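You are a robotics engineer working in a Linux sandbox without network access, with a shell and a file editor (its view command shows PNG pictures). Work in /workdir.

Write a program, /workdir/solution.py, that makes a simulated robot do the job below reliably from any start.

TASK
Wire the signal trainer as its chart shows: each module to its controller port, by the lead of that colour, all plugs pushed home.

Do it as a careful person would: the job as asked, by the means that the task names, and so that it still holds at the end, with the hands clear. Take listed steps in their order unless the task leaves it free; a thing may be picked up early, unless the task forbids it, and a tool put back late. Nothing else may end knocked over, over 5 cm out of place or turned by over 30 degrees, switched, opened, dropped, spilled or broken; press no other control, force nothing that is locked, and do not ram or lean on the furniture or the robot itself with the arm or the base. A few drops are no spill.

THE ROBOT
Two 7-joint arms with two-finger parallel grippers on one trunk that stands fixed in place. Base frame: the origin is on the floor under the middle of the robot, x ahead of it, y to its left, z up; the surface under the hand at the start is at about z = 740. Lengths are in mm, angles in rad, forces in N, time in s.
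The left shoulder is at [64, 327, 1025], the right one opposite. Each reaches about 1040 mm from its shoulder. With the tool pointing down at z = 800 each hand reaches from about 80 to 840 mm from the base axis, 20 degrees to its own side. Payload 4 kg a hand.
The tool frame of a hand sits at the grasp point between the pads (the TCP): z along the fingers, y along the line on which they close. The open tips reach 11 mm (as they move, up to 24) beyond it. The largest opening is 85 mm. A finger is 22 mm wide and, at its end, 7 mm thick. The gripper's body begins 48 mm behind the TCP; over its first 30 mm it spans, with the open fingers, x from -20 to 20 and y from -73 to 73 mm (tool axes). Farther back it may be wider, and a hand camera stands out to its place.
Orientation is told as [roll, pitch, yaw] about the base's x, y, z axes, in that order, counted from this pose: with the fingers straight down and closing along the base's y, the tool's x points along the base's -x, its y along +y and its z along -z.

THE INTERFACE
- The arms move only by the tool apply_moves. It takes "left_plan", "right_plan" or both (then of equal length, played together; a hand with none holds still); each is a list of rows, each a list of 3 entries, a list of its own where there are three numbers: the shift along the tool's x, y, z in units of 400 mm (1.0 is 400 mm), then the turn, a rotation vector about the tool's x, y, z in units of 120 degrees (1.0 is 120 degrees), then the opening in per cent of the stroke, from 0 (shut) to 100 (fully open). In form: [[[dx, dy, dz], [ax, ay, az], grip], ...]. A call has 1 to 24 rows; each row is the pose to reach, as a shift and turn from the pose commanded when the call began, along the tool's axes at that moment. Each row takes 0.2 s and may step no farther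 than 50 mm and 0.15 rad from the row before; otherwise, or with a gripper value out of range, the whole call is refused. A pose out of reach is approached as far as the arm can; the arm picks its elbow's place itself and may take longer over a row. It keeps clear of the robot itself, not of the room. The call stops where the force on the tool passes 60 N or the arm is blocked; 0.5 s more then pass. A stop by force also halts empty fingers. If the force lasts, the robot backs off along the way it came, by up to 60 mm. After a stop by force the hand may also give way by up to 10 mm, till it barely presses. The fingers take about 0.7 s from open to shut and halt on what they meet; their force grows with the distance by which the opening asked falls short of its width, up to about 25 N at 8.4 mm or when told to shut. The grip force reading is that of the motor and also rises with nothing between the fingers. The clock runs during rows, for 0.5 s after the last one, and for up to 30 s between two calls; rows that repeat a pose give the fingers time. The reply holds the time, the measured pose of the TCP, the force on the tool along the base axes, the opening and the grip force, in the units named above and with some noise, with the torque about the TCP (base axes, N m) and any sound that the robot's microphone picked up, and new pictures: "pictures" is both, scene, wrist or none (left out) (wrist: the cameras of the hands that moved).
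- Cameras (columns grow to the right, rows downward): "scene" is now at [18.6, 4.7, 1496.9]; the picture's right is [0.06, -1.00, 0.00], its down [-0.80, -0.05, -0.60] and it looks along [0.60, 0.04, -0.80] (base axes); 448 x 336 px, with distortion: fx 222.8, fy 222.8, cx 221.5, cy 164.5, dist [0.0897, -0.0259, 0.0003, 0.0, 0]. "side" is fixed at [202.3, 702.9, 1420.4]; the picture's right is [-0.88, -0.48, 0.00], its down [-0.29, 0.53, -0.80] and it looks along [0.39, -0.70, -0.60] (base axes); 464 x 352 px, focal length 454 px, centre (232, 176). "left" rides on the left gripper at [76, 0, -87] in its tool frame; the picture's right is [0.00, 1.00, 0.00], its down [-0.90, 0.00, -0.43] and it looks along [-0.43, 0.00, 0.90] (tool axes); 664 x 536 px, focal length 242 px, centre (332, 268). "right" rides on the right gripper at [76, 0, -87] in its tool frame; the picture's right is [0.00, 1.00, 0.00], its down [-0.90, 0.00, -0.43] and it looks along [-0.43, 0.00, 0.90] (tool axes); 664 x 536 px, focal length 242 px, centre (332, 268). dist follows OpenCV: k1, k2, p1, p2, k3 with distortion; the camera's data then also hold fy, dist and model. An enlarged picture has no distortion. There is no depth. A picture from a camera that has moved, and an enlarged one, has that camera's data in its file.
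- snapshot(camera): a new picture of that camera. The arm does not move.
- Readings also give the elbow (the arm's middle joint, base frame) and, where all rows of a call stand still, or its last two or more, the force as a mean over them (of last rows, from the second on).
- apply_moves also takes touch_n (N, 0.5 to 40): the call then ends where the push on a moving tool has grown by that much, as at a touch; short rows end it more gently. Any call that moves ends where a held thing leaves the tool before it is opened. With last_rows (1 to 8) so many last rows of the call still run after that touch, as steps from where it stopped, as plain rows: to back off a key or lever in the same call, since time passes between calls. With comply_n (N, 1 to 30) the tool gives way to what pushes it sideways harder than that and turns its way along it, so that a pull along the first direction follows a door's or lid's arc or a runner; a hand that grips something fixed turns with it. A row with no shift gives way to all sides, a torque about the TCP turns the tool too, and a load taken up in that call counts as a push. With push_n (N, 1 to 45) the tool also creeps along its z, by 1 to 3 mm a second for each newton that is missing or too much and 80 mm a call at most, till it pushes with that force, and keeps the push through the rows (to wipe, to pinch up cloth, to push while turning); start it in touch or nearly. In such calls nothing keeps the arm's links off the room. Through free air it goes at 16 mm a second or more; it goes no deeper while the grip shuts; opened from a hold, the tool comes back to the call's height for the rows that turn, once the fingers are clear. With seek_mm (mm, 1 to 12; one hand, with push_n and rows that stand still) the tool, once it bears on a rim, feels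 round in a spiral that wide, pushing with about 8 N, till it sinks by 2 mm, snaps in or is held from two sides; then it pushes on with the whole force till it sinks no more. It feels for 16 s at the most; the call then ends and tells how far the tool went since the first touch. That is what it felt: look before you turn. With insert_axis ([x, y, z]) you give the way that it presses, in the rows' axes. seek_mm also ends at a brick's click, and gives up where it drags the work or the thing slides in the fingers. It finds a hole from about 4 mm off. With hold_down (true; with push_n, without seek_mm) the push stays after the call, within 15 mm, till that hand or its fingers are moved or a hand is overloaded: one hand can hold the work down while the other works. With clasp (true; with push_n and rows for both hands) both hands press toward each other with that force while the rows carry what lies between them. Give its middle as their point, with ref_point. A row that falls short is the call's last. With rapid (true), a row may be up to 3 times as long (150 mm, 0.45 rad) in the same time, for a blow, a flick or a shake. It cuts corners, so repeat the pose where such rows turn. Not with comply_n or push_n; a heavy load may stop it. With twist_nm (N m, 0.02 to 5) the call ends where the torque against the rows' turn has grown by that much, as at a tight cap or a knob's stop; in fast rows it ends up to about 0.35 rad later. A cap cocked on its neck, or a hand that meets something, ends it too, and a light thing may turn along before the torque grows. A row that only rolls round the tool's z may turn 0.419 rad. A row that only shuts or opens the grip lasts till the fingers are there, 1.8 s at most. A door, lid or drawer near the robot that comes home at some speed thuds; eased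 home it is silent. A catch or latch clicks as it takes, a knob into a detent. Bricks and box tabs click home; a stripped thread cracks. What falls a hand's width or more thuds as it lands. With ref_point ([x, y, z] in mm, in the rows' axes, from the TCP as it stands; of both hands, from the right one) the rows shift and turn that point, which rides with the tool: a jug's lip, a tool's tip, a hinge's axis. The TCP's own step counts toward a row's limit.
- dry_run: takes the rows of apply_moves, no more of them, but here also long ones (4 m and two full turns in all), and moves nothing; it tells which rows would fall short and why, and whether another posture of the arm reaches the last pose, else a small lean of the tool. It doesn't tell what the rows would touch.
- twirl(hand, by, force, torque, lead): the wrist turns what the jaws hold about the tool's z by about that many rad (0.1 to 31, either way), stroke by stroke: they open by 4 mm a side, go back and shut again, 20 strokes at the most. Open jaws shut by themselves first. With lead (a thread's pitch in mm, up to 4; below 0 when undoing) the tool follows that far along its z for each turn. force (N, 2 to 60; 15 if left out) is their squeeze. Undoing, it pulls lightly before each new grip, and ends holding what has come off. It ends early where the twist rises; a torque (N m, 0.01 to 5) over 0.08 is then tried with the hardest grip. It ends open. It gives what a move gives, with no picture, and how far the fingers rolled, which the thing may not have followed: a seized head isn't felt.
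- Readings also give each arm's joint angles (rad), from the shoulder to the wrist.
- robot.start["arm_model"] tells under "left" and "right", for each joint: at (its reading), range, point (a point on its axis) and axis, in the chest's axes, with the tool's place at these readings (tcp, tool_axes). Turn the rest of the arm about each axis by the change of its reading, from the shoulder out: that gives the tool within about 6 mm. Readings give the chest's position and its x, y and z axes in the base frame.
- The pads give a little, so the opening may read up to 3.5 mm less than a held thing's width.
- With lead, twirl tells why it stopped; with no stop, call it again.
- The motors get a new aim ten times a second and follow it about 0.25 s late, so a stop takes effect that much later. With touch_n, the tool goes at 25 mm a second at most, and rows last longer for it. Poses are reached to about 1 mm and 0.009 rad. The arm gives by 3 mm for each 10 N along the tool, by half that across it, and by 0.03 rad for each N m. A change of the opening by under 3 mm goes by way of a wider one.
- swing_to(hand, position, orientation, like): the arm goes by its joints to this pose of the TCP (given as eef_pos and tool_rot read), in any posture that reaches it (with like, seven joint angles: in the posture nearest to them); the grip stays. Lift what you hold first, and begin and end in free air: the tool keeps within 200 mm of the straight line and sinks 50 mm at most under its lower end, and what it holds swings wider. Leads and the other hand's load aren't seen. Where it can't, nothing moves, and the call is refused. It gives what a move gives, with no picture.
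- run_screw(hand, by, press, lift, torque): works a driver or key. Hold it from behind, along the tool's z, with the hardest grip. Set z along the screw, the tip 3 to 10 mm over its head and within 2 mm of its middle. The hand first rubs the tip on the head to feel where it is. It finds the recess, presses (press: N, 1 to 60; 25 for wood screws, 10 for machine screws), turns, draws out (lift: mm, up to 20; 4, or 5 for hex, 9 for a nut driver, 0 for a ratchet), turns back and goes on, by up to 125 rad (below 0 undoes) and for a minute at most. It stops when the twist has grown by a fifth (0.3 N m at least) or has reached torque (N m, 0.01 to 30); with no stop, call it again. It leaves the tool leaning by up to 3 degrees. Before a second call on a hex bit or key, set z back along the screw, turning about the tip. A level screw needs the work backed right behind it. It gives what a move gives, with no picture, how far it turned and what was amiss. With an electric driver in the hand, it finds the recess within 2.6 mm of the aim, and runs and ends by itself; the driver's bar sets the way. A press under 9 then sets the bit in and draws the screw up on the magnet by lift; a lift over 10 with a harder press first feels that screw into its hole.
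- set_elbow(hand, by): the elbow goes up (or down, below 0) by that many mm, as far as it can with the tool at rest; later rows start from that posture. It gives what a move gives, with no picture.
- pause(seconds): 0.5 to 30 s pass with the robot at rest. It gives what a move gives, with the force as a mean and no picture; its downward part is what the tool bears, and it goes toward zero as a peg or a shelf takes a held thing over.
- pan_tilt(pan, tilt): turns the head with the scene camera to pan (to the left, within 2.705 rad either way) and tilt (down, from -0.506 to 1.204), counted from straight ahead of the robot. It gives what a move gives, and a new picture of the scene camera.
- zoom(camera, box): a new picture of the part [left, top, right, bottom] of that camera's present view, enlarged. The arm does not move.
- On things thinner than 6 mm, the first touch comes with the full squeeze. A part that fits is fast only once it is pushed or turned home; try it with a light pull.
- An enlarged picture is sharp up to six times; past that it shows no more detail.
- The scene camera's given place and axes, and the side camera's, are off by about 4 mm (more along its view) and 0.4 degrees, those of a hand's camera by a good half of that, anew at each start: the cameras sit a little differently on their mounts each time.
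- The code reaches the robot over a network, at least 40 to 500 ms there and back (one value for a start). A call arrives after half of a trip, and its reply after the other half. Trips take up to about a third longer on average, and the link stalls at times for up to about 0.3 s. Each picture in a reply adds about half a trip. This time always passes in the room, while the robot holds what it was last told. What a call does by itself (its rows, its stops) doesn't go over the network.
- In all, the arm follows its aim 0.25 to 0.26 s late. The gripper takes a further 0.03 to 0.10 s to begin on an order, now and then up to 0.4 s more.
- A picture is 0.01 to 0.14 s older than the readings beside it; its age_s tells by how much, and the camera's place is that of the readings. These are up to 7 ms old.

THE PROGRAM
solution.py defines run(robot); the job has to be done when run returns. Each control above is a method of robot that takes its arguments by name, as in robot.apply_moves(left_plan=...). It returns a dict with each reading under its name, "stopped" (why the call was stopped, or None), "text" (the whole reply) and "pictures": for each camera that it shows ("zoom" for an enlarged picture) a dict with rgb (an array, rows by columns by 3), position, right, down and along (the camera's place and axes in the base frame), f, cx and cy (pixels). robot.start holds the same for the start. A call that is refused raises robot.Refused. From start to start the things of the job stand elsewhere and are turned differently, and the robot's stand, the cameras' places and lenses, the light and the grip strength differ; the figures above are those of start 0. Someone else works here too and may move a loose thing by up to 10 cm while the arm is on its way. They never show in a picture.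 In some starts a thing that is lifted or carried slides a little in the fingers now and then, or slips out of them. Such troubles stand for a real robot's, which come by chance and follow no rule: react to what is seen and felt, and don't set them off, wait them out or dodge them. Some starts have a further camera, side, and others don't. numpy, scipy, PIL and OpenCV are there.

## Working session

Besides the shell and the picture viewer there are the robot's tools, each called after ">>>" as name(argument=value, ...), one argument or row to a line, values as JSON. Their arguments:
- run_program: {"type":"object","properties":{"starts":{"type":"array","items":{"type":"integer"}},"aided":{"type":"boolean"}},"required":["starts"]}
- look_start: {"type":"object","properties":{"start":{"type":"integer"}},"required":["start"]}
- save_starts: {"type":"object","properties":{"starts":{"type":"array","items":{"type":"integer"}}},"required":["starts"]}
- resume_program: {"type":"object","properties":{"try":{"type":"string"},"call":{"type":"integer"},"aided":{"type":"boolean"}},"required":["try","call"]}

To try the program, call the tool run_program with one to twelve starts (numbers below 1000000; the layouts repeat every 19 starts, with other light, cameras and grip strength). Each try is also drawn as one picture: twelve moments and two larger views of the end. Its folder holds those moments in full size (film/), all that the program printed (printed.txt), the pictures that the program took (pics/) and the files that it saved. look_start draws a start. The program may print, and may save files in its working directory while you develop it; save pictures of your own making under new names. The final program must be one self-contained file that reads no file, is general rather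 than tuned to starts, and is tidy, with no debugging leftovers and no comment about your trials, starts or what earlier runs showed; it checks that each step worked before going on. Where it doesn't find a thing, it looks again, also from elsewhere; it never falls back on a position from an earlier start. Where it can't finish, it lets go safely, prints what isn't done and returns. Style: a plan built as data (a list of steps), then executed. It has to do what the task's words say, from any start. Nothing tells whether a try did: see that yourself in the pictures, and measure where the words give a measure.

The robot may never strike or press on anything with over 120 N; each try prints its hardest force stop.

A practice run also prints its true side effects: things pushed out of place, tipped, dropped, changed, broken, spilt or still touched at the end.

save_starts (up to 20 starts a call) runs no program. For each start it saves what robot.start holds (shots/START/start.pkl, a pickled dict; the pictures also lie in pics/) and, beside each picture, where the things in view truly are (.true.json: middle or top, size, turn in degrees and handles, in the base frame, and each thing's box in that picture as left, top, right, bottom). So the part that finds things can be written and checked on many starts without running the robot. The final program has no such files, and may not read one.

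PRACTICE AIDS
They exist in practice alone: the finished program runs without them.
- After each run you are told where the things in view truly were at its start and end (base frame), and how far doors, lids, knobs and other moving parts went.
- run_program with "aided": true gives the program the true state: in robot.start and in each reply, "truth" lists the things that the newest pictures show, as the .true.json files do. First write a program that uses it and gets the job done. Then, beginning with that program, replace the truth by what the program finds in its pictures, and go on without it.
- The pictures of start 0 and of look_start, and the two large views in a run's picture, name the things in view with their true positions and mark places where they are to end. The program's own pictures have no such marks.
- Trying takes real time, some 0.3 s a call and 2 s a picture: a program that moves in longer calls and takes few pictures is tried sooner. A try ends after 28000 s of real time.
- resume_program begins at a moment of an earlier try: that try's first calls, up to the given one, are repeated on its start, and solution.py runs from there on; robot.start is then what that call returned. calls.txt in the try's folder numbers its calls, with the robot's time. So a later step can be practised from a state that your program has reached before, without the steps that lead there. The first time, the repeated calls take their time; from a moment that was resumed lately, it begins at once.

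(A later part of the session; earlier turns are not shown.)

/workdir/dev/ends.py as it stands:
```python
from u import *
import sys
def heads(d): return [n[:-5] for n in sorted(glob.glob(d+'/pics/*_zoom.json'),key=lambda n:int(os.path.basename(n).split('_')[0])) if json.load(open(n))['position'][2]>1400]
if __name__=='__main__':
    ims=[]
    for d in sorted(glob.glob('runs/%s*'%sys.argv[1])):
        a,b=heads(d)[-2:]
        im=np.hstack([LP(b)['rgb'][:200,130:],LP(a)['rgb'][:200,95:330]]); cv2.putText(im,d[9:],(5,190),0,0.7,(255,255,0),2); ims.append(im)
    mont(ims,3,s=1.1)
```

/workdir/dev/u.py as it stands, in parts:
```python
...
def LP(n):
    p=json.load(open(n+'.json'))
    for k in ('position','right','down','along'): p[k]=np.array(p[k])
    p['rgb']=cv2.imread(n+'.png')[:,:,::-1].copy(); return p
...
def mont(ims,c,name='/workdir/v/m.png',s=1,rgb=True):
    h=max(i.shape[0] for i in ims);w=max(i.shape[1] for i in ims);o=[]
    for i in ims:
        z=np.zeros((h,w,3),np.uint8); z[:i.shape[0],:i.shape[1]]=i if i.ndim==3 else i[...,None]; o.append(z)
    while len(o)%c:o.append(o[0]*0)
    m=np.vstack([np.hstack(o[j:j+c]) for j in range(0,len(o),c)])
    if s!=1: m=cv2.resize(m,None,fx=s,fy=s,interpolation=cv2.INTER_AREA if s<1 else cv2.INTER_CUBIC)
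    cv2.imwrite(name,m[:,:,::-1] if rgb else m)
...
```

```bash
cd /workdir && awk '/# PULL VALVE/{f=1} /# PULL LAMP/{f=0} /# PULL IN B/{f=1} /# PULL IN A/{f=0} f' runs/021_start95/log.txt | grep "# \(PULL \|check\|fit\|grasp\|gripped\|pushed\|eased\|sought\|touched\)" | cut -c1-140 | awk '!/pushed/ || n++<60'; grep -h "# \(regripped\|sought\)" runs/0{14,16,19,21}*/log.txt | cut -c1-14 | sort | uniq -c
```

```text
  # PULL VALVE True
  # gripped 15.4 [-0.12 -1.38  0.28] [ 0.01 -0.24 -0.07] 969.9
  # fit [ 628.66 -197.81  783.05] [-32.7  -3.7  -1.6] 1.0
  # check VALVE [-8.14  0.43 -2.11] 1.0
  # grasp right 1.0 24.0 -4 0.2
  # gripped 15.7 [ 0.24 -1.2   0.02] [ 0.11 -1.47  0.13] 1008.0
  # pushed [ 5.01 -0.54 -3.07] [ 0.11 -1.47  0.13] []
  # pushed [ 6.21 -0.34 -2.67] [-5.84 -2.91  2.48] []
  # pushed [ 8.31 -0.64 -2.77] [-13.89  -3.56   5.04] []
  # pushed [12.51 -0.84 -3.97] [-16.41  -3.21   1.68] []
  # pushed [13.11 -0.84 -4.17] [-15.94  -3.27   1.84] []
  # pushed [17.31 -0.94 -3.47] [-11.14  -2.05   0.48] []
  # pushed [17.41 -0.94 -3.37] [-15.76  -2.75   2.74] []
  # pushed [17.41 -0.94 -3.37] [-16.31  -1.85   1.49] []
  # pushed [17.51 -0.94 -3.27] [-19.61  -2.28   2.47] []
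  # eased [17.21 -1.04 -3.57] [-3.67 -0.2  -1.32] []
  # fit [ 632.35 -197.91  784.57] [ 4.6 -2.5 -0.5] 0.96
  # check VALVE [-4.45  0.33 -0.59] 0.96
  # grasp right 1.0 24.0 -4 0.2
  # gripped 13.2 [ 0.27 -1.06  0.55] [-0.15 -1.83  0.37] 1061.3
  # pushed [ 8.68 -0.64 -1.09] [-0.15 -1.83  0.37] []
  # pushed [ 9.08 -1.04 -1.49] [-9.7  -4.01  2.61] []
  # pushed [12.58 -0.94 -2.89] [-14.    -4.2    1.16] []
  # pushed [14.78 -1.24 -2.49] [-13.04  -3.48   1.01] []
  # pushed [16.48 -1.34 -2.49] [-12.88  -3.23   0.79] []
  # pushed [17.28 -1.44 -2.29] [-12.95  -2.33   0.75] []
  # pushed [17.38 -1.44 -2.29] [-13.73  -2.53   1.18] []
  # pushed [17.48 -1.54 -2.19] [-15.24  -1.38  -0.33] []
  # pushed [17.48 -1.54 -2.19] [-17.67  -1.7    2.15] []
  # pushed [17.58 -1.54 -2.19] [-19.62  -2.23   2.83] []
  # eased [17.38 -1.64 -2.39] [-4.15  0.41  0.02] []
  # fit [ 636.21 -108.69  785.22] [ 2.3 -0.6  0.4] 0.9
  # grasp right 1.0 24.0 -4 0.2
  # PULL IN B True
  # gripped 13.5 [ 0.15 -1.33  0.17] [ 0.09 -1.35 -0.29] 1402.8
  # fit [630.08 104.24 783.23] [ 5.  -3.8 -2.1] 1.0
  # check IN B [-6.43  1.23 -1.93] 1.0
  # grasp left 1.0 24.0 -4 0.2
  # gripped 13.1 [ 0.45 -1.33 -0.24] [ 0.13 -1.28 -0.07] 1436.3
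  # pushed [ 6.5   0.21 -2.28] [ 0.13 -1.28 -0.07] []
  # pushed [ 7.2   0.61 -1.88] [-8.64 -0.85  3.09] []
  # pushed [10.    0.21 -4.18] [-13.79  -0.46   2.2 ] []
  # pushed [13.1   0.31 -3.98] [-14.75  -0.21   0.87] []
  # pushed [14.4   0.21 -4.58] [-14.36  -0.35   1.68] []
  # pushed [15.5   0.01 -4.48] [-14.54   0.83   1.13] []
  # pushed [16.5  -0.19 -4.48] [-14.33   0.12   0.02] []
  # pushed [17.   -0.19 -4.48] [-17.38   0.45   2.64] []
  # pushed [17.1  -0.09 -4.38] [-17.95   0.4    1.64] []
  # pushed [17.2  -0.09 -4.38] [-19.64   0.96   1.88] []
  # eased [17.    0.01 -4.48] [-3.84 -2.25 -1.92] []
  # fit [631.59 103.9  783.83] [ 3.8 -1.8 -0.6] 0.97
  # check IN B [-4.92  0.89 -1.32] 0.97
  # grasp left 1.0 24.0 -4 0.2
  # gripped 13.1 [ 0.54 -1.28  0.19] [ 0.08 -1.88  0.44] 1487.9
  # pushed [ 8.23 -0.29 -1.22] [ 0.08 -1.88  0.44] []
  # pushed [ 9.43 -0.49 -0.92] [-8.43  0.06  2.92] []
  # pushed [12.43 -0.59 -2.42] [-13.     0.03   1.67] []
  # pushed [14.03 -0.79 -2.62] [-13.38   0.22   1.86] []
  # pushed [15.23 -0.69 -2.82] [-13.05   0.27   1.87] []
  # pushed [16.03 -0.69 -2.82] [-12.95   0.02   0.85] []
  # pushed [17.63 -0.79 -2.82] [-13.69   0.32   0.89] []
  # pushed [17.73 -0.79 -2.72] [-16.16   1.01   3.57] []
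  # pushed [17.73 -0.79 -2.72] [-17.45   0.85   2.42] []
  # pushed [17.83 -0.79 -2.72] [-18.9    0.07   2.44] []
  # pushed [17.83 -0.79 -2.62] [-20.21  -0.3    1.77] []
  # eased [17.63 -0.69 -2.82] [-4.42 -1.55 -2.27] []
  # fit [637.37 155.18 784.25] [ 0.6 -0.2  0.3] 0.9
  # grasp left 1.0 24.0 -4 0.2
      3   # regripped 
      1   # sought [-2
      1   # sought [-7
      1   # sought [11
      3   # sought [12
      9   # sought [13
      5   # sought [14
      1   # sought [15
```

```bash
cd /workdir && ./py dev/release.py solution.py && cp solution.py dev/rel022.py && diff dev/rel020.py solution.py; grep -n -i "debug\|truth\|open(\|pickle\|start [0-9]\|trial\|earlier" solution.py; sed -n 1,40p solution.py
```

```text
unused run
unused connect
unused check
1482 lines
478a479,493
> def socket_gap(views, plug, trainer):
>     """The small gap between a plug and its socket, told by the ring's rim that shows over it.  0 if none shows."""
>     gaps, angles = np.arange(-1.5, 3.5, 0.1), np.linspace(0.2, np.pi - 0.2, 40)
>     spokes = np.cos(angles)[:, None] * trainer.left + np.sin(angles)[:, None] * UP
>     middles = plug.at(BODY_HALF) + gaps[:, None, None] * trainer.inward
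>     steps = []
>     for view in views:
>         rim = middles + RING_RADIUS * spokes
>         inner, outer = (view.sample(view.grey(), rim + shift * trainer.inward) for shift in (-0.3, 0.3))
>         shown = outside_by(view, plug, view.project(rim - 0.3 * trainer.inward).reshape(-1, 2)) > 0.2
>         steps.append(((inner - outer) * shown.reshape(inner.shape)).mean(1))
>     score = np.mean(steps, axis=0)
>     return float(gaps[score.argmax()]) if score.max() > 4 else 0.0
> 
> 
1388c1403
<         if (home.middle - plug.middle) @ trainer.inward < 2.0:
---
>         if (home.middle - plug.middle) @ trainer.inward < 2.0 and socket_gap(views, plug, trainer) < 0.7:
808:    def open(self, width):
986:                hand.open(STROKE)
1233:        hand.open(max(hand.reading("width") + 11 * (hand.grip == 0), 18))
1300:                hand.open(2 * BODY_RADIUS + 7)
"""Wire the signal trainer as its chart shows.

The head camera finds the sockets and reads their labels and the chart; the hand cameras then place the sockets
exactly.  From that a plan is built, a step to connect each lead and a step to check each plug, and executed.
For every plug the robot looks at the leads anew, measures the plug with a hand camera, grips it, looks at it in
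the fingers and pushes it in till it snaps and bears.  A plug that can't be plugged in from where it lies is first
laid on a clear spot.  Lengths are in mm, angles in rad, forces in N.
"""
import itertools
from dataclasses import dataclass

import cv2
import numpy as np
from scipy import ndimage
from scipy.optimize import least_squares, linear_sum_assignment, lsq_linear
from scipy.spatial.transform import Rotation

UP = np.array([0.0, 0.0, 1.0])
SIDES = {"left": 1, "right": -1}
MODULES = ("BUTTON", "SENSOR", "LAMP", "VALVE")
PORTS = ("IN A", "IN B", "OUT A", "OUT B")
# Hue range in degrees and least saturation of each lead.
COLOURS = {"red": (-14, 11, 0.42), "yellow": (44, 72, 0.45), "green": (105, 162, 0.34), "blue": (212, 236, 0.46)}

TABLE_Z = 740.0         # roughly; the sockets' measured height refines it
TABLE_DEPTH = 330.0     # before the trainer
SOCKET_HEIGHT = 45.0    # over the table
RING_RADIUS, HOLE_RADIUS = 7.5, 2.8
# A plug along its axis, from the middle of its square body toward the pin.
BODY_HALF, BODY_RADIUS, BODY_ROUNDING = 14.0, 6.35, 1.9
PIN_TIP, PIN_LENGTH, BOOT_END = 28.0, 14.0, -24.5
BOOT_RADII, CABLE_RADIUS = (4.65, 2.55), 1.8
LEAD_SPAN = 290.0       # how far one plug may be taken from the other without dragging it
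HELD_PITCH = 0.035      # by so much the outline of a plug between the pads seems to point up
SNAG = 5.0              # N: a pull that ends a move, well below what draws a plug out

ROUNDS, GOES = 4, {"connect": 7, "check": 2}    # how often the plan, and a step in one round, is gone at


class Trouble(Exception):
```

>>> run_program(
  starts=[117,118,119,120,121,122,123,124,125,126,127,128],
)

```text
start 117: the program ran to its end; ended at 1095 s after 495 calls; force stops 0; side effects: none; picture: runs/022_start117/film.png
truly, at the start (base frame, mm): blue lead middle [320.0, 304.0, 743.0]; blue plug middle [395.0, 384.0, 746.0], turned -68.0 degrees; blue plug middle [429.0, 300.0, 746.0], turned -68.0 degrees; green lead middle [302.0, 184.0, 743.0]; green plug middle [412.0, 189.0, 746.0], turned -112.0 degrees; green plug middle [379.0, 105.0, 746.0], turned -112.0 degrees; red lead middle [270.0, -95.0, 744.0]; red plug middle [329.0, -3.0, 746.0], turned -55.0 degrees; red plug middle [379.0, -77.0, 747.0], turned -58.0 degrees; yellow lead middle [362.0, -102.0, 743.0]; yellow plug middle [463.0, -57.0, 746.0], turned -91.0 degrees; yellow plug middle [462.0, -148.0, 746.0], turned -89.0 degrees; folded orange t-shirt middle [423.0, 678.0, 769.0], turned -89.0 degrees; folded orange t-shirt middle [430.0, 681.0, 749.0], turned -91.0 degrees
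truly, at the end (base frame, mm): blue lead middle [410.0, -79.0, 772.0]; blue plug middle [488.0, 38.0, 785.0], turned -89.0 degrees; blue plug middle [488.0, -200.0, 785.0], turned -90.0 degrees; green lead middle [412.0, 221.0, 765.0]; green plug middle [488.0, 340.0, 785.0], turned -90.0 degrees; green plug middle [488.0, 102.0, 785.0], turned -91.0 degrees; red lead middle [391.0, -63.0, 763.0]; red plug middle [488.0, -14.0, 785.0], turned -90.0 degrees; red plug middle [488.0, -110.0, 785.0], turned -90.0 degrees; yellow lead middle [393.0, 210.0, 761.0]; yellow plug middle [488.0, 250.0, 785.0], turned -90.0 degrees; yellow plug middle [488.0, 154.0, 785.0], turned -90.0 degrees; folded orange t-shirt middle [423.0, 678.0, 769.0], turned -89.0 degrees; turret middle [500.0, -600.0, 775.0], turned -90.0 degrees; folded orange t-shirt middle [430.0, 681.0, 749.0], turned -91.0 degrees; elbow housing middle [600.0, -597.0, 785.0], turned -90.0 degrees
trouble, connect the yellow lead at SENSOR and IN A: the plug sits badly in the fingers
all leads are connected and all plugs are home

start 118: the program ran to its end; ended at 947 s after 435 calls; force stops 0; side effects: none; picture: runs/022_start118/film.png
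truly, at the start (base frame, mm): blue lead middle [412.0, 167.0, 743.0]; blue plug middle [517.0, 200.0, 746.0], turned -97.0 degrees; blue plug middle [505.0, 110.0, 746.0], turned -97.0 degrees; green lead middle [462.0, 8.0, 744.0]; green plug middle [569.0, 33.0, 746.0], turned -101.0 degrees; green plug middle [552.0, -55.0, 746.0], turned -101.0 degrees; red lead middle [450.0, -36.0, 743.0]; red plug middle [557.0, -12.0, 746.0], turned -101.0 degrees; red plug middle [539.0, -100.0, 746.0], turned -102.0 degrees; yellow lead middle [449.0, -185.0, 743.0]; yellow plug middle [558.0, -202.0, 746.0], turned -123.0 degrees; yellow plug middle [509.0, -277.0, 746.0], turned -123.0 degrees
truly, at the end (base frame, mm): blue lead middle [559.0, -131.0, 772.0]; blue plug middle [638.0, -12.0, 785.0], turned -90.0 degrees; blue plug middle [638.0, -249.0, 785.0], turned -91.0 degrees; green lead middle [563.0, 175.0, 779.0]; green plug middle [638.0, 52.0, 785.0], turned -91.0 degrees; green plug middle [638.0, 290.0, 785.0], turned 90.0 degrees; red lead middle [541.0, -112.0, 763.0]; red plug middle [638.0, -64.0, 785.0], turned -90.0 degrees; red plug middle [638.0, -160.0, 785.0], turned -90.0 degrees; yellow lead middle [542.0, 147.0, 771.0]; yellow plug middle [638.0, 104.0, 784.0], turned 92.0 degrees; yellow plug middle [638.0, 200.0, 785.0], turned -90.0 degrees; folded orange t-shirt middle [573.0, 628.0, 769.0], turned -89.0 degrees; folded orange t-shirt middle [580.0, 631.0, 749.0], turned -91.0 degrees; turret middle [650.0, -650.0, 775.0], turned -90.0 degrees
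all leads are connected and all plugs are home

start 119: the program ran to its end; ended at 1023 s after 447 calls; force stops 0; side effects: none; picture: runs/022_start119/film.png
truly, at the start (base frame, mm): blue lead middle [342.0, 272.0, 743.0]; blue plug middle [408.0, 359.0, 746.0], turned -61.0 degrees; blue plug middle [451.0, 281.0, 746.0], turned -61.0 degrees; green lead middle [323.0, 128.0, 743.0]; green plug middle [419.0, 182.0, 746.0], turned -85.0 degrees; green plug middle [427.0, 92.0, 746.0], turned -85.0 degrees; red lead middle [256.0, 34.0, 743.0]; red plug middle [365.0, 47.0, 746.0], turned -108.0 degrees; red plug middle [338.0, -39.0, 746.0], turned -108.0 degrees; yellow lead middle [343.0, -229.0, 743.0]; yellow plug middle [445.0, -188.0, 746.0], turned -92.0 degrees; yellow plug middle [442.0, -278.0, 746.0], turned -92.0 degrees; folded orange t-shirt middle [424.0, 678.0, 769.0], turned -89.0 degrees; folded orange t-shirt middle [431.0, 681.0, 749.0], turned -91.0 degrees
truly, at the end (base frame, mm): blue lead middle [412.0, -78.0, 781.0]; blue plug middle [488.0, -200.0, 785.0], turned -90.0 degrees; blue plug middle [488.0, 38.0, 785.0], turned 90.0 degrees; green lead middle [412.0, 222.0, 765.0]; green plug middle [488.0, 340.0, 785.0], turned -90.0 degrees; green plug middle [488.0, 102.0, 785.0], turned -91.0 degrees; red lead middle [391.0, -62.0, 765.0]; red plug middle [488.0, -14.0, 785.0], turned -90.0 degrees; red plug middle [488.0, -110.0, 785.0], turned -90.0 degrees; yellow lead middle [392.0, 197.0, 771.0]; yellow plug middle [488.0, 154.0, 784.0], turned 92.0 degrees; yellow plug middle [488.0, 250.0, 785.0], turned -90.0 degrees; folded orange t-shirt middle [424.0, 678.0, 769.0], turned -89.0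 degrees; turret middle [500.0, -600.0, 775.0], turned -90.0 degrees; folded orange t-shirt middle [431.0, 681.0, 749.0], turned -91.0 degrees; elbow housing middle [600.0, -597.0, 785.0], turned -90.0 degrees
all leads are connected and all plugs are home

start 120: the program ran to its end; ended at 852 s after 436 calls; force stops 0; side effects: none; picture: runs/022_start120/film.png
truly, at the start (base frame, mm): blue lead middle [450.0, 246.0, 743.0]; blue plug middle [521.0, 330.0, 746.0], turned -64.0 degrees; blue plug middle [560.0, 249.0, 746.0], turned -64.0 degrees; green lead middle [403.0, 60.0, 743.0]; green plug middle [497.0, 117.0, 746.0], turned -83.0 degrees; green plug middle [508.0, 28.0, 746.0], turned -83.0 degrees; red lead middle [430.0, -79.0, 743.0]; red plug middle [524.0, -23.0, 746.0], turned -83.0 degrees; red plug middle [535.0, -112.0, 746.0], turned -83.0 degrees; yellow lead middle [492.0, -188.0, 743.0]; yellow plug middle [601.0, -204.0, 746.0], turned -122.0 degrees; yellow plug middle [553.0, -280.0, 746.0], turned -122.0 degrees
truly, at the end (base frame, mm): blue lead middle [562.0, -128.0, 782.0]; blue plug middle [638.0, -250.0, 785.0], turned -90.0 degrees; blue plug middle [638.0, -12.0, 785.0], turned 90.0 degrees; green lead middle [561.0, 171.0, 766.0]; green plug middle [638.0, 290.0, 785.0], turned -90.0 degrees; green plug middle [638.0, 52.0, 785.0], turned -90.0 degrees; red lead middle [541.0, -112.0, 764.0]; red plug middle [638.0, -64.0, 785.0], turned -90.0 degrees; red plug middle [638.0, -160.0, 785.0], turned -90.0 degrees; yellow lead middle [542.0, 152.0, 762.0]; yellow plug middle [638.0, 200.0, 785.0], turned -90.0 degrees; yellow plug middle [638.0, 104.0, 785.0], turned -90.0 degrees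; folded orange t-shirt middle [573.0, 628.0, 769.0], turned -89.0 degrees; folded orange t-shirt middle [580.0, 631.0, 749.0], turned -91.0 degrees; turret middle [650.0, -650.0, 775.0], turned -90.0 degrees
all leads are connected and all plugs are home

start 121: the program ran to its end; ended at 1008 s after 480 calls; force stops 0; side effects: none; picture: runs/022_start121/film.png
truly, at the start (base frame, mm): blue lead middle [407.0, 256.0, 743.0]; blue plug middle [514.0, 237.0, 746.0], turned -125.0 degrees; blue plug middle [463.0, 162.0, 746.0], turned -125.0 degrees; green lead middle [413.0, 8.0, 743.0]; green plug middle [506.0, 54.0, 746.0], turned -81.0 degrees; green plug middle [520.0, -35.0, 746.0], turned -81.0 degrees; red lead middle [349.0, -125.0, 743.0]; red plug middle [422.0, -43.0, 746.0], turned -66.0 degrees; red plug middle [459.0, -125.0, 746.0], turned -66.0 degrees; yellow lead middle [328.0, -238.0, 743.0]; yellow plug middle [426.0, -189.0, 746.0], turned -88.0 degrees; yellow plug middle [430.0, -279.0, 746.0], turned -88.0 degrees
truly, at the end (base frame, mm): blue lead middle [510.0, -181.0, 772.0]; blue plug middle [588.0, -62.0, 785.0], turned -90.0 degrees; blue plug middle [588.0, -300.0, 785.0], turned -90.0 degrees; green lead middle [512.0, 125.0, 766.0]; green plug middle [588.0, 240.0, 785.0], turned -90.0 degrees; green plug middle [588.0, 2.0, 785.0], turned -90.0 degrees; red lead middle [491.0, -161.0, 763.0]; red plug middle [588.0, -114.0, 785.0], turned -90.0 degrees; red plug middle [588.0, -210.0, 785.0], turned -90.0 degrees; yellow lead middle [492.0, 97.0, 771.0]; yellow plug middle [588.0, 54.0, 785.0], turned 91.0 degrees; yellow plug middle [588.0, 150.0, 785.0], turned -90.0 degrees;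 folded orange t-shirt middle [523.0, 578.0, 769.0], turned -89.0 degrees; folded orange t-shirt middle [530.0, 581.0, 749.0], turned -91.0 degrees; turret middle [600.0, -700.0, 775.0], turned -90.0 degrees
all leads are connected and all plugs are home

start 122: the program ran to its end; ended at 984 s after 450 calls; force stops 0; side effects: none; picture: runs/022_start122/film.png
truly, at the start (base frame, mm): blue lead middle [353.0, 314.0, 743.0]; blue plug middle [461.0, 294.0, 746.0], turned -125.0 degrees; blue plug middle [410.0, 220.0, 746.0], turned -125.0 degrees; green lead middle [393.0, -34.0, 744.0]; green plug middle [478.0, 29.0, 746.0], turned -74.0 degrees; green plug middle [503.0, -57.0, 746.0], turned -74.0 degrees; red lead middle [321.0, 5.0, 743.0]; red plug middle [427.0, -21.0, 746.0], turned -128.0 degrees; red plug middle [372.0, -92.0, 746.0], turned -128.0 degrees; yellow lead middle [337.0, -175.0, 743.0]; yellow plug middle [442.0, -144.0, 746.0], turned -98.0 degrees; yellow plug middle [430.0, -233.0, 746.0], turned -98.0 degrees
truly, at the end (base frame, mm): blue lead middle [462.0, -135.0, 783.0]; blue plug middle [538.0, -250.0, 785.0], turned 90.0 degrees; blue plug middle [538.0, -12.0, 785.0], turned -89.0 degrees; green lead middle [463.0, 174.0, 764.0]; green plug middle [538.0, 290.0, 785.0], turned -90.0 degrees; green plug middle [538.0, 52.0, 785.0], turned -90.0 degrees; red lead middle [442.0, -112.0, 763.0]; red plug middle [538.0, -64.0, 785.0], turned -90.0 degrees; red plug middle [538.0, -160.0, 785.0], turned -90.0 degrees; yellow lead middle [443.0, 147.0, 771.0]; yellow plug middle [538.0, 104.0, 785.0], turned 90.0 degrees; yellow plug middle [538.0, 200.0, 785.0], turned -90.0 degrees; folded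 orange t-shirt middle [474.0, 628.0, 769.0], turned -89.0 degrees; folded orange t-shirt middle [481.0, 631.0, 749.0], turned -91.0 degrees; turret middle [550.0, -650.0, 775.0], turned -90.0 degrees; elbow housing middle [650.0, -647.0, 785.0], turned -90.0 degrees
all leads are connected and all plugs are home

start 123: the program ran to its end; ended at 1000 s after 423 calls; force stops 0; side effects: none; picture: runs/022_start123/film.png
truly, at the start (base frame, mm): blue lead middle [447.0, 247.0, 743.0]; blue plug middle [503.0, 341.0, 746.0], turned -55.0 degrees; blue plug middle [555.0, 267.0, 746.0], turned -55.0 degrees; green lead middle [437.0, 120.0, 743.0]; green plug middle [508.0, 204.0, 746.0], turned -64.0 degrees; green plug middle [547.0, 123.0, 746.0], turned -64.0 degrees; red lead middle [391.0, -19.0, 743.0]; red plug middle [475.0, 52.0, 746.0], turned -74.0 degrees; red plug middle [500.0, -34.0, 746.0], turned -74.0 degrees; yellow lead middle [453.0, -142.0, 743.0]; yellow plug middle [544.0, -81.0, 746.0], turned -81.0 degrees; yellow plug middle [559.0, -170.0, 746.0], turned -81.0 degrees
truly, at the end (base frame, mm): blue lead middle [559.0, -80.0, 773.0]; blue plug middle [638.0, 38.0, 785.0], turned -90.0 degrees; blue plug middle [638.0, -200.0, 785.0], turned -90.0 degrees; green lead middle [561.0, 222.0, 767.0]; green plug middle [638.0, 340.0, 785.0], turned -90.0 degrees; green plug middle [638.0, 102.0, 785.0], turned -90.0 degrees; red lead middle [541.0, -62.0, 763.0]; red plug middle [638.0, -14.0, 785.0], turned -90.0 degrees; red plug middle [638.0, -110.0, 785.0], turned -90.0 degrees; yellow lead middle [542.0, 198.0, 772.0]; yellow plug middle [638.0, 154.0, 785.0], turned 90.0 degrees; yellow plug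 middle [638.0, 250.0, 785.0], turned -90.0 degrees; folded orange t-shirt middle [573.0, 678.0, 769.0], turned -89.0 degrees; folded orange t-shirt middle [580.0, 681.0, 749.0], turned -91.0 degrees; turret middle [650.0, -600.0, 775.0], turned -90.0 degrees
all leads are connected and all plugs are home

start 124: the program ran to its end; ended at 988 s after 427 calls; force stops 0; side effects: none; picture: runs/022_start124/film.png
truly, at the start (base frame, mm): blue lead middle [354.0, 353.0, 743.0]; blue plug middle [453.0, 400.0, 746.0], turned -88.0 degrees; blue plug middle [456.0, 310.0, 746.0], turned -88.0 degrees; green lead middle [386.0, 103.0, 743.0]; green plug middle [471.0, 173.0, 746.0], turned -75.0 degrees; green plug middle [495.0, 86.0, 746.0], turned -75.0 degrees; red lead middle [381.0, -56.0, 743.0]; red plug middle [475.0, 2.0, 746.0], turned -82.0 degrees; red plug middle [487.0, -87.0, 746.0], turned -82.0 degrees; yellow lead middle [415.0, -154.0, 743.0]; yellow plug middle [523.0, -137.0, 746.0], turned -105.0 degrees; yellow plug middle [500.0, -224.0, 746.0], turned -105.0 degrees
truly, at the end (base frame, mm): blue lead middle [512.0, -84.0, 783.0]; blue plug middle [588.0, -200.0, 785.0], turned 91.0 degrees; blue plug middle [588.0, 38.0, 785.0], turned -90.0 degrees; green lead middle [511.0, 221.0, 767.0]; green plug middle [588.0, 340.0, 785.0], turned -90.0 degrees; green plug middle [588.0, 102.0, 785.0], turned -90.0 degrees; red lead middle [491.0, -62.0, 764.0]; red plug middle [588.0, -14.0, 785.0], turned -90.0 degrees; red plug middle [588.0, -110.0, 785.0], turned -90.0 degrees; yellow lead middle [491.0, 203.0, 763.0]; yellow plug middle [588.0, 250.0, 785.0], turned -90.0 degrees; yellow plug middle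 [588.0, 154.0, 785.0], turned -90.0 degrees; folded orange t-shirt middle [523.0, 678.0, 769.0], turned -89.0 degrees; folded orange t-shirt middle [530.0, 681.0, 749.0], turned -91.0 degrees; turret middle [600.0, -600.0, 775.0], turned -90.0 degrees; dial ring middle [600.0, -700.0, 745.0], turned -90.0 degrees
all leads are connected and all plugs are home

start 125: the program ran to its end; ended at 1049 s after 434 calls; force stops 0; side effects: none; picture: runs/022_start125/film.png
truly, at the start (base frame, mm): blue lead middle [476.0, 288.0, 743.0]; blue plug middle [559.0, 359.0, 746.0], turned -74.0 degrees; blue plug middle [584.0, 272.0, 746.0], turned -74.0 degrees; green lead middle [490.0, 102.0, 743.0]; green plug middle [586.0, 154.0, 746.0], turned -86.0 degrees; green plug middle [593.0, 64.0, 746.0], turned -86.0 degrees; red lead middle [491.0, -75.0, 743.0]; red plug middle [578.0, -15.0, 746.0], turned -74.0 degrees; red plug middle [602.0, -102.0, 746.0], turned -74.0 degrees; yellow lead middle [380.0, -155.0, 743.0]; yellow plug middle [485.0, -122.0, 746.0], turned -97.0 degrees; yellow plug middle [474.0, -212.0, 746.0], turned -97.0 degrees
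truly, at the end (base frame, mm): blue lead middle [560.0, -79.0, 773.0]; blue plug middle [638.0, 38.0, 785.0], turned -90.0 degrees; blue plug middle [638.0, -200.0, 785.0], turned -90.0 degrees; green lead middle [561.0, 221.0, 767.0]; green plug middle [638.0, 340.0, 785.0], turned -90.0 degrees; green plug middle [638.0, 102.0, 785.0], turned -90.0 degrees; red lead middle [542.0, -52.0, 763.0]; red plug middle [638.0, -14.0, 785.0], turned -90.0 degrees; red plug middle [638.0, -110.0, 785.0], turned -90.0 degrees; yellow lead middle [541.0, 203.0, 763.0]; yellow plug middle [638.0, 250.0, 785.0], turned -90.0 degrees; yellow plug middle [638.0, 154.0, 785.0], turned -90.0 degrees; folded orange t-shirt middle [573.0, 678.0, 769.0], turned -89.0 degrees; folded orange t-shirt middle [580.0, 681.0, 749.0], turned -91.0 degrees; turret middle [650.0, -600.0, 775.0], turned -90.0 degrees
all leads are connected and all plugs are home

start 126: the program ran to its end; ended at 985 s after 427 calls; force stops 0; side effects: none; picture: runs/022_start126/film.png
truly, at the start (base frame, mm): blue lead middle [314.0, 435.0, 743.0]; blue plug middle [423.0, 446.0, 746.0], turned -109.0 degrees; blue plug middle [394.0, 360.0, 746.0], turned -109.0 degrees; green lead middle [314.0, 188.0, 743.0]; green plug middle [416.0, 227.0, 746.0], turned -93.0 degrees; green plug middle [412.0, 137.0, 746.0], turned -93.0 degrees; red lead middle [291.0, -34.0, 743.0]; red plug middle [365.0, 41.0, 746.0], turned -64.0 degrees; red plug middle [405.0, -40.0, 746.0], turned -64.0 degrees; yellow lead middle [250.0, -169.0, 743.0]; yellow plug middle [312.0, -79.0, 746.0], turned -59.0 degrees; yellow plug middle [359.0, -155.0, 746.0], turned -59.0 degrees; folded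 orange t-shirt middle [423.0, 728.0, 769.0], turned -89.0 degrees; folded orange t-shirt middle [430.0, 731.0, 749.0], turned -91.0 degrees
truly, at the end (base frame, mm): blue lead middle [410.0, -29.0, 773.0]; blue plug middle [488.0, 88.0, 785.0], turned -89.0 degrees; blue plug middle [488.0, -150.0, 785.0], turned -90.0 degrees; green lead middle [411.0, 271.0, 767.0]; green plug middle [488.0, 390.0, 785.0], turned -90.0 degrees; green plug middle [488.0, 152.0, 785.0], turned -91.0 degrees; red lead middle [392.0, -2.0, 763.0]; red plug middle [488.0, 36.0, 785.0], turned -90.0 degrees; red plug middle [488.0, -60.0, 785.0], turned -90.0 degrees; yellow lead middle [391.0, 253.0, 763.0]; yellow plug middle [488.0, 300.0, 785.0], turned -90.0 degrees; yellow plug middle [488.0, 204.0, 785.0], turned -90.0 degrees; turret middle [500.0, -550.0, 775.0], turned -90.0 degrees; folded orange t-shirt middle [423.0, 728.0, 769.0], turned -89.0 degrees; dial ring middle [500.0, -650.0, 745.0], turned -90.0 degrees; elbow housing middle [600.0, -547.0, 785.0], turned -90.0 degrees
all leads are connected and all plugs are home

start 127: the program ran to its end; ended at 1040 s after 496 calls; force stops 0; side effects: none; picture: runs/022_start127/film.png
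truly, at the start (base frame, mm): blue lead middle [437.0, 273.0, 743.0]; blue plug middle [516.0, 349.0, 746.0], turned -70.0 degrees; blue plug middle [546.0, 265.0, 746.0], turned -70.0 degrees; green lead middle [376.0, 31.0, 743.0]; green plug middle [473.0, 81.0, 746.0], turned -87.0 degrees; green plug middle [478.0, -9.0, 746.0], turned -87.0 degrees; red lead middle [339.0, -4.0, 744.0]; red plug middle [441.0, 38.0, 746.0], turned -92.0 degrees; red plug middle [438.0, -52.0, 746.0], turned -92.0 degrees; yellow lead middle [407.0, -99.0, 743.0]; yellow plug middle [519.0, -115.0, 746.0], turned -126.0 degrees; yellow plug middle [466.0, -188.0, 746.0], turned -126.0 degrees
truly, at the end (base frame, mm): blue lead middle [510.0, -80.0, 773.0]; blue plug middle [588.0, 38.0, 785.0], turned -90.0 degrees; blue plug middle [588.0, -200.0, 785.0], turned -90.0 degrees; green lead middle [513.0, 222.0, 763.0]; green plug middle [588.0, 340.0, 785.0], turned -90.0 degrees; green plug middle [588.0, 102.0, 785.0], turned -91.0 degrees; red lead middle [491.0, -61.0, 763.0]; red plug middle [588.0, -14.0, 785.0], turned -90.0 degrees; red plug middle [588.0, -110.0, 785.0], turned -90.0 degrees; yellow lead middle [493.0, 202.0, 772.0]; yellow plug middle [588.0, 154.0, 784.0], turned 92.0 degrees; yellow plug middle [588.0, 250.0, 785.0], turned -90.0 degrees; folded orange t-shirt middle [523.0, 678.0, 769.0], turned -89.0 degrees; folded orange t-shirt middle [530.0, 681.0, 749.0], turned -91.0 degrees; turret middle [600.0, -600.0, 775.0], turned -90.0 degrees; dial ring middle [600.0, -700.0, 745.0], turned -90.0 degrees
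trouble, connect the red lead at LAMP and OUT B: the plug did not snap in
all leads are connected and all plugs are home

start 128: the program ran to its end; ended at 927 s after 430 calls; force stops 0; side effects: none; picture: runs/022_start128/film.png
truly, at the start (base frame, mm): blue lead middle [387.0, 283.0, 743.0]; blue plug middle [493.0, 311.0, 746.0], turned -100.0 degrees; blue plug middle [478.0, 222.0, 746.0], turned -100.0 degrees; green lead middle [370.0, 55.0, 743.0]; green plug middle [479.0, 66.0, 746.0], turned -109.0 degrees; green plug middle [451.0, -20.0, 746.0], turned -109.0 degrees; red lead middle [330.0, -101.0, 743.0]; red plug middle [440.0, -97.0, 746.0], turned -112.0 degrees; red plug middle [406.0, -180.0, 746.0], turned -112.0 degrees; yellow lead middle [394.0, -310.0, 743.0]; yellow plug middle [481.0, -243.0, 746.0], turned -77.0 degrees; yellow plug middle [502.0, -331.0, 746.0], turned -77.0 degrees
truly, at the end (base frame, mm): blue lead middle [459.0, -180.0, 773.0]; blue plug middle [538.0, -62.0, 785.0], turned -89.0 degrees; blue plug middle [538.0, -300.0, 785.0], turned -90.0 degrees; green lead middle [461.0, 121.0, 767.0]; green plug middle [538.0, 240.0, 785.0], turned -90.0 degrees; green plug middle [538.0, 2.0, 785.0], turned -90.0 degrees; red lead middle [441.0, -162.0, 764.0]; red plug middle [538.0, -114.0, 785.0], turned -90.0 degrees; red plug middle [538.0, -210.0, 785.0], turned -90.0 degrees; yellow lead middle [441.0, 103.0, 763.0]; yellow plug middle [538.0, 150.0, 785.0], turned -90.0 degrees; yellow plug middle [538.0, 54.0, 785.0], turned -90.0 degrees; folded orange t-shirt middle [473.0, 578.0, 769.0], turned -89.0 degrees; folded orange t-shirt middle [480.0, 581.0, 749.0], turned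 -91.0 degrees; turret middle [550.0, -700.0, 775.0], turned -90.0 degrees; elbow housing middle [650.0, -697.0, 785.0], turned -90.0 degrees
all leads are connected and all plugs are home
```

```bash
cd /workdir && ./py dev/ends.py 022; ./py - <<'E'
from ends import *
ims=[]
def allz(d): return [n[:-5] for n in sorted(glob.glob(d+'/pics/*_zoom.json'),key=lambda n:int(os.path.basename(n).split('_')[0]))]
for d in ('runs/022_start117','runs/022_start127'):
    ns=allz(d); H=set(heads(d)); seq=''.join('H' if n in H else 'h' for n in ns); print(d,seq)
    groups=[];cur=[]
    for n in ns[6:]:
        if n in H:
            if cur: groups.append(cur); cur=[]
        else: cur.append(n)
    for g in (groups[4:8] if '117' in d else groups[1:3]):
        for n in (g[2],g[-1]):
            im=cv2.resize(LP(n)['rgb'],(372,300),interpolation=cv2.INTER_AREA); cv2.putText(im,d[9:]+' '+os.path.basename(n)[:3],(5,20),0,0.6,(255,255,0),2); ims.append(im)
mont(ims,4,name='/workdir/v/m2.png')
E
```

```text
runs/022_start117 HHHHHHHHHHhhhhHHhhhhHHhhhhHHhhhhHHhhhhHHhhhhhhHHhhhhHHhhhhHHhhhhHHhhhhhhhhhhhhhhhhhhhhhhhhhhhhHH
runs/022_start127 HHHHHHHHHHhhhhHHhhhhHHhhhhHHhhhhHHhhhhHHhhhhHHhhhhHHhhhhHHhhhhhhhhhhhhhhhhhhhhhhhhhhhhHH
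```

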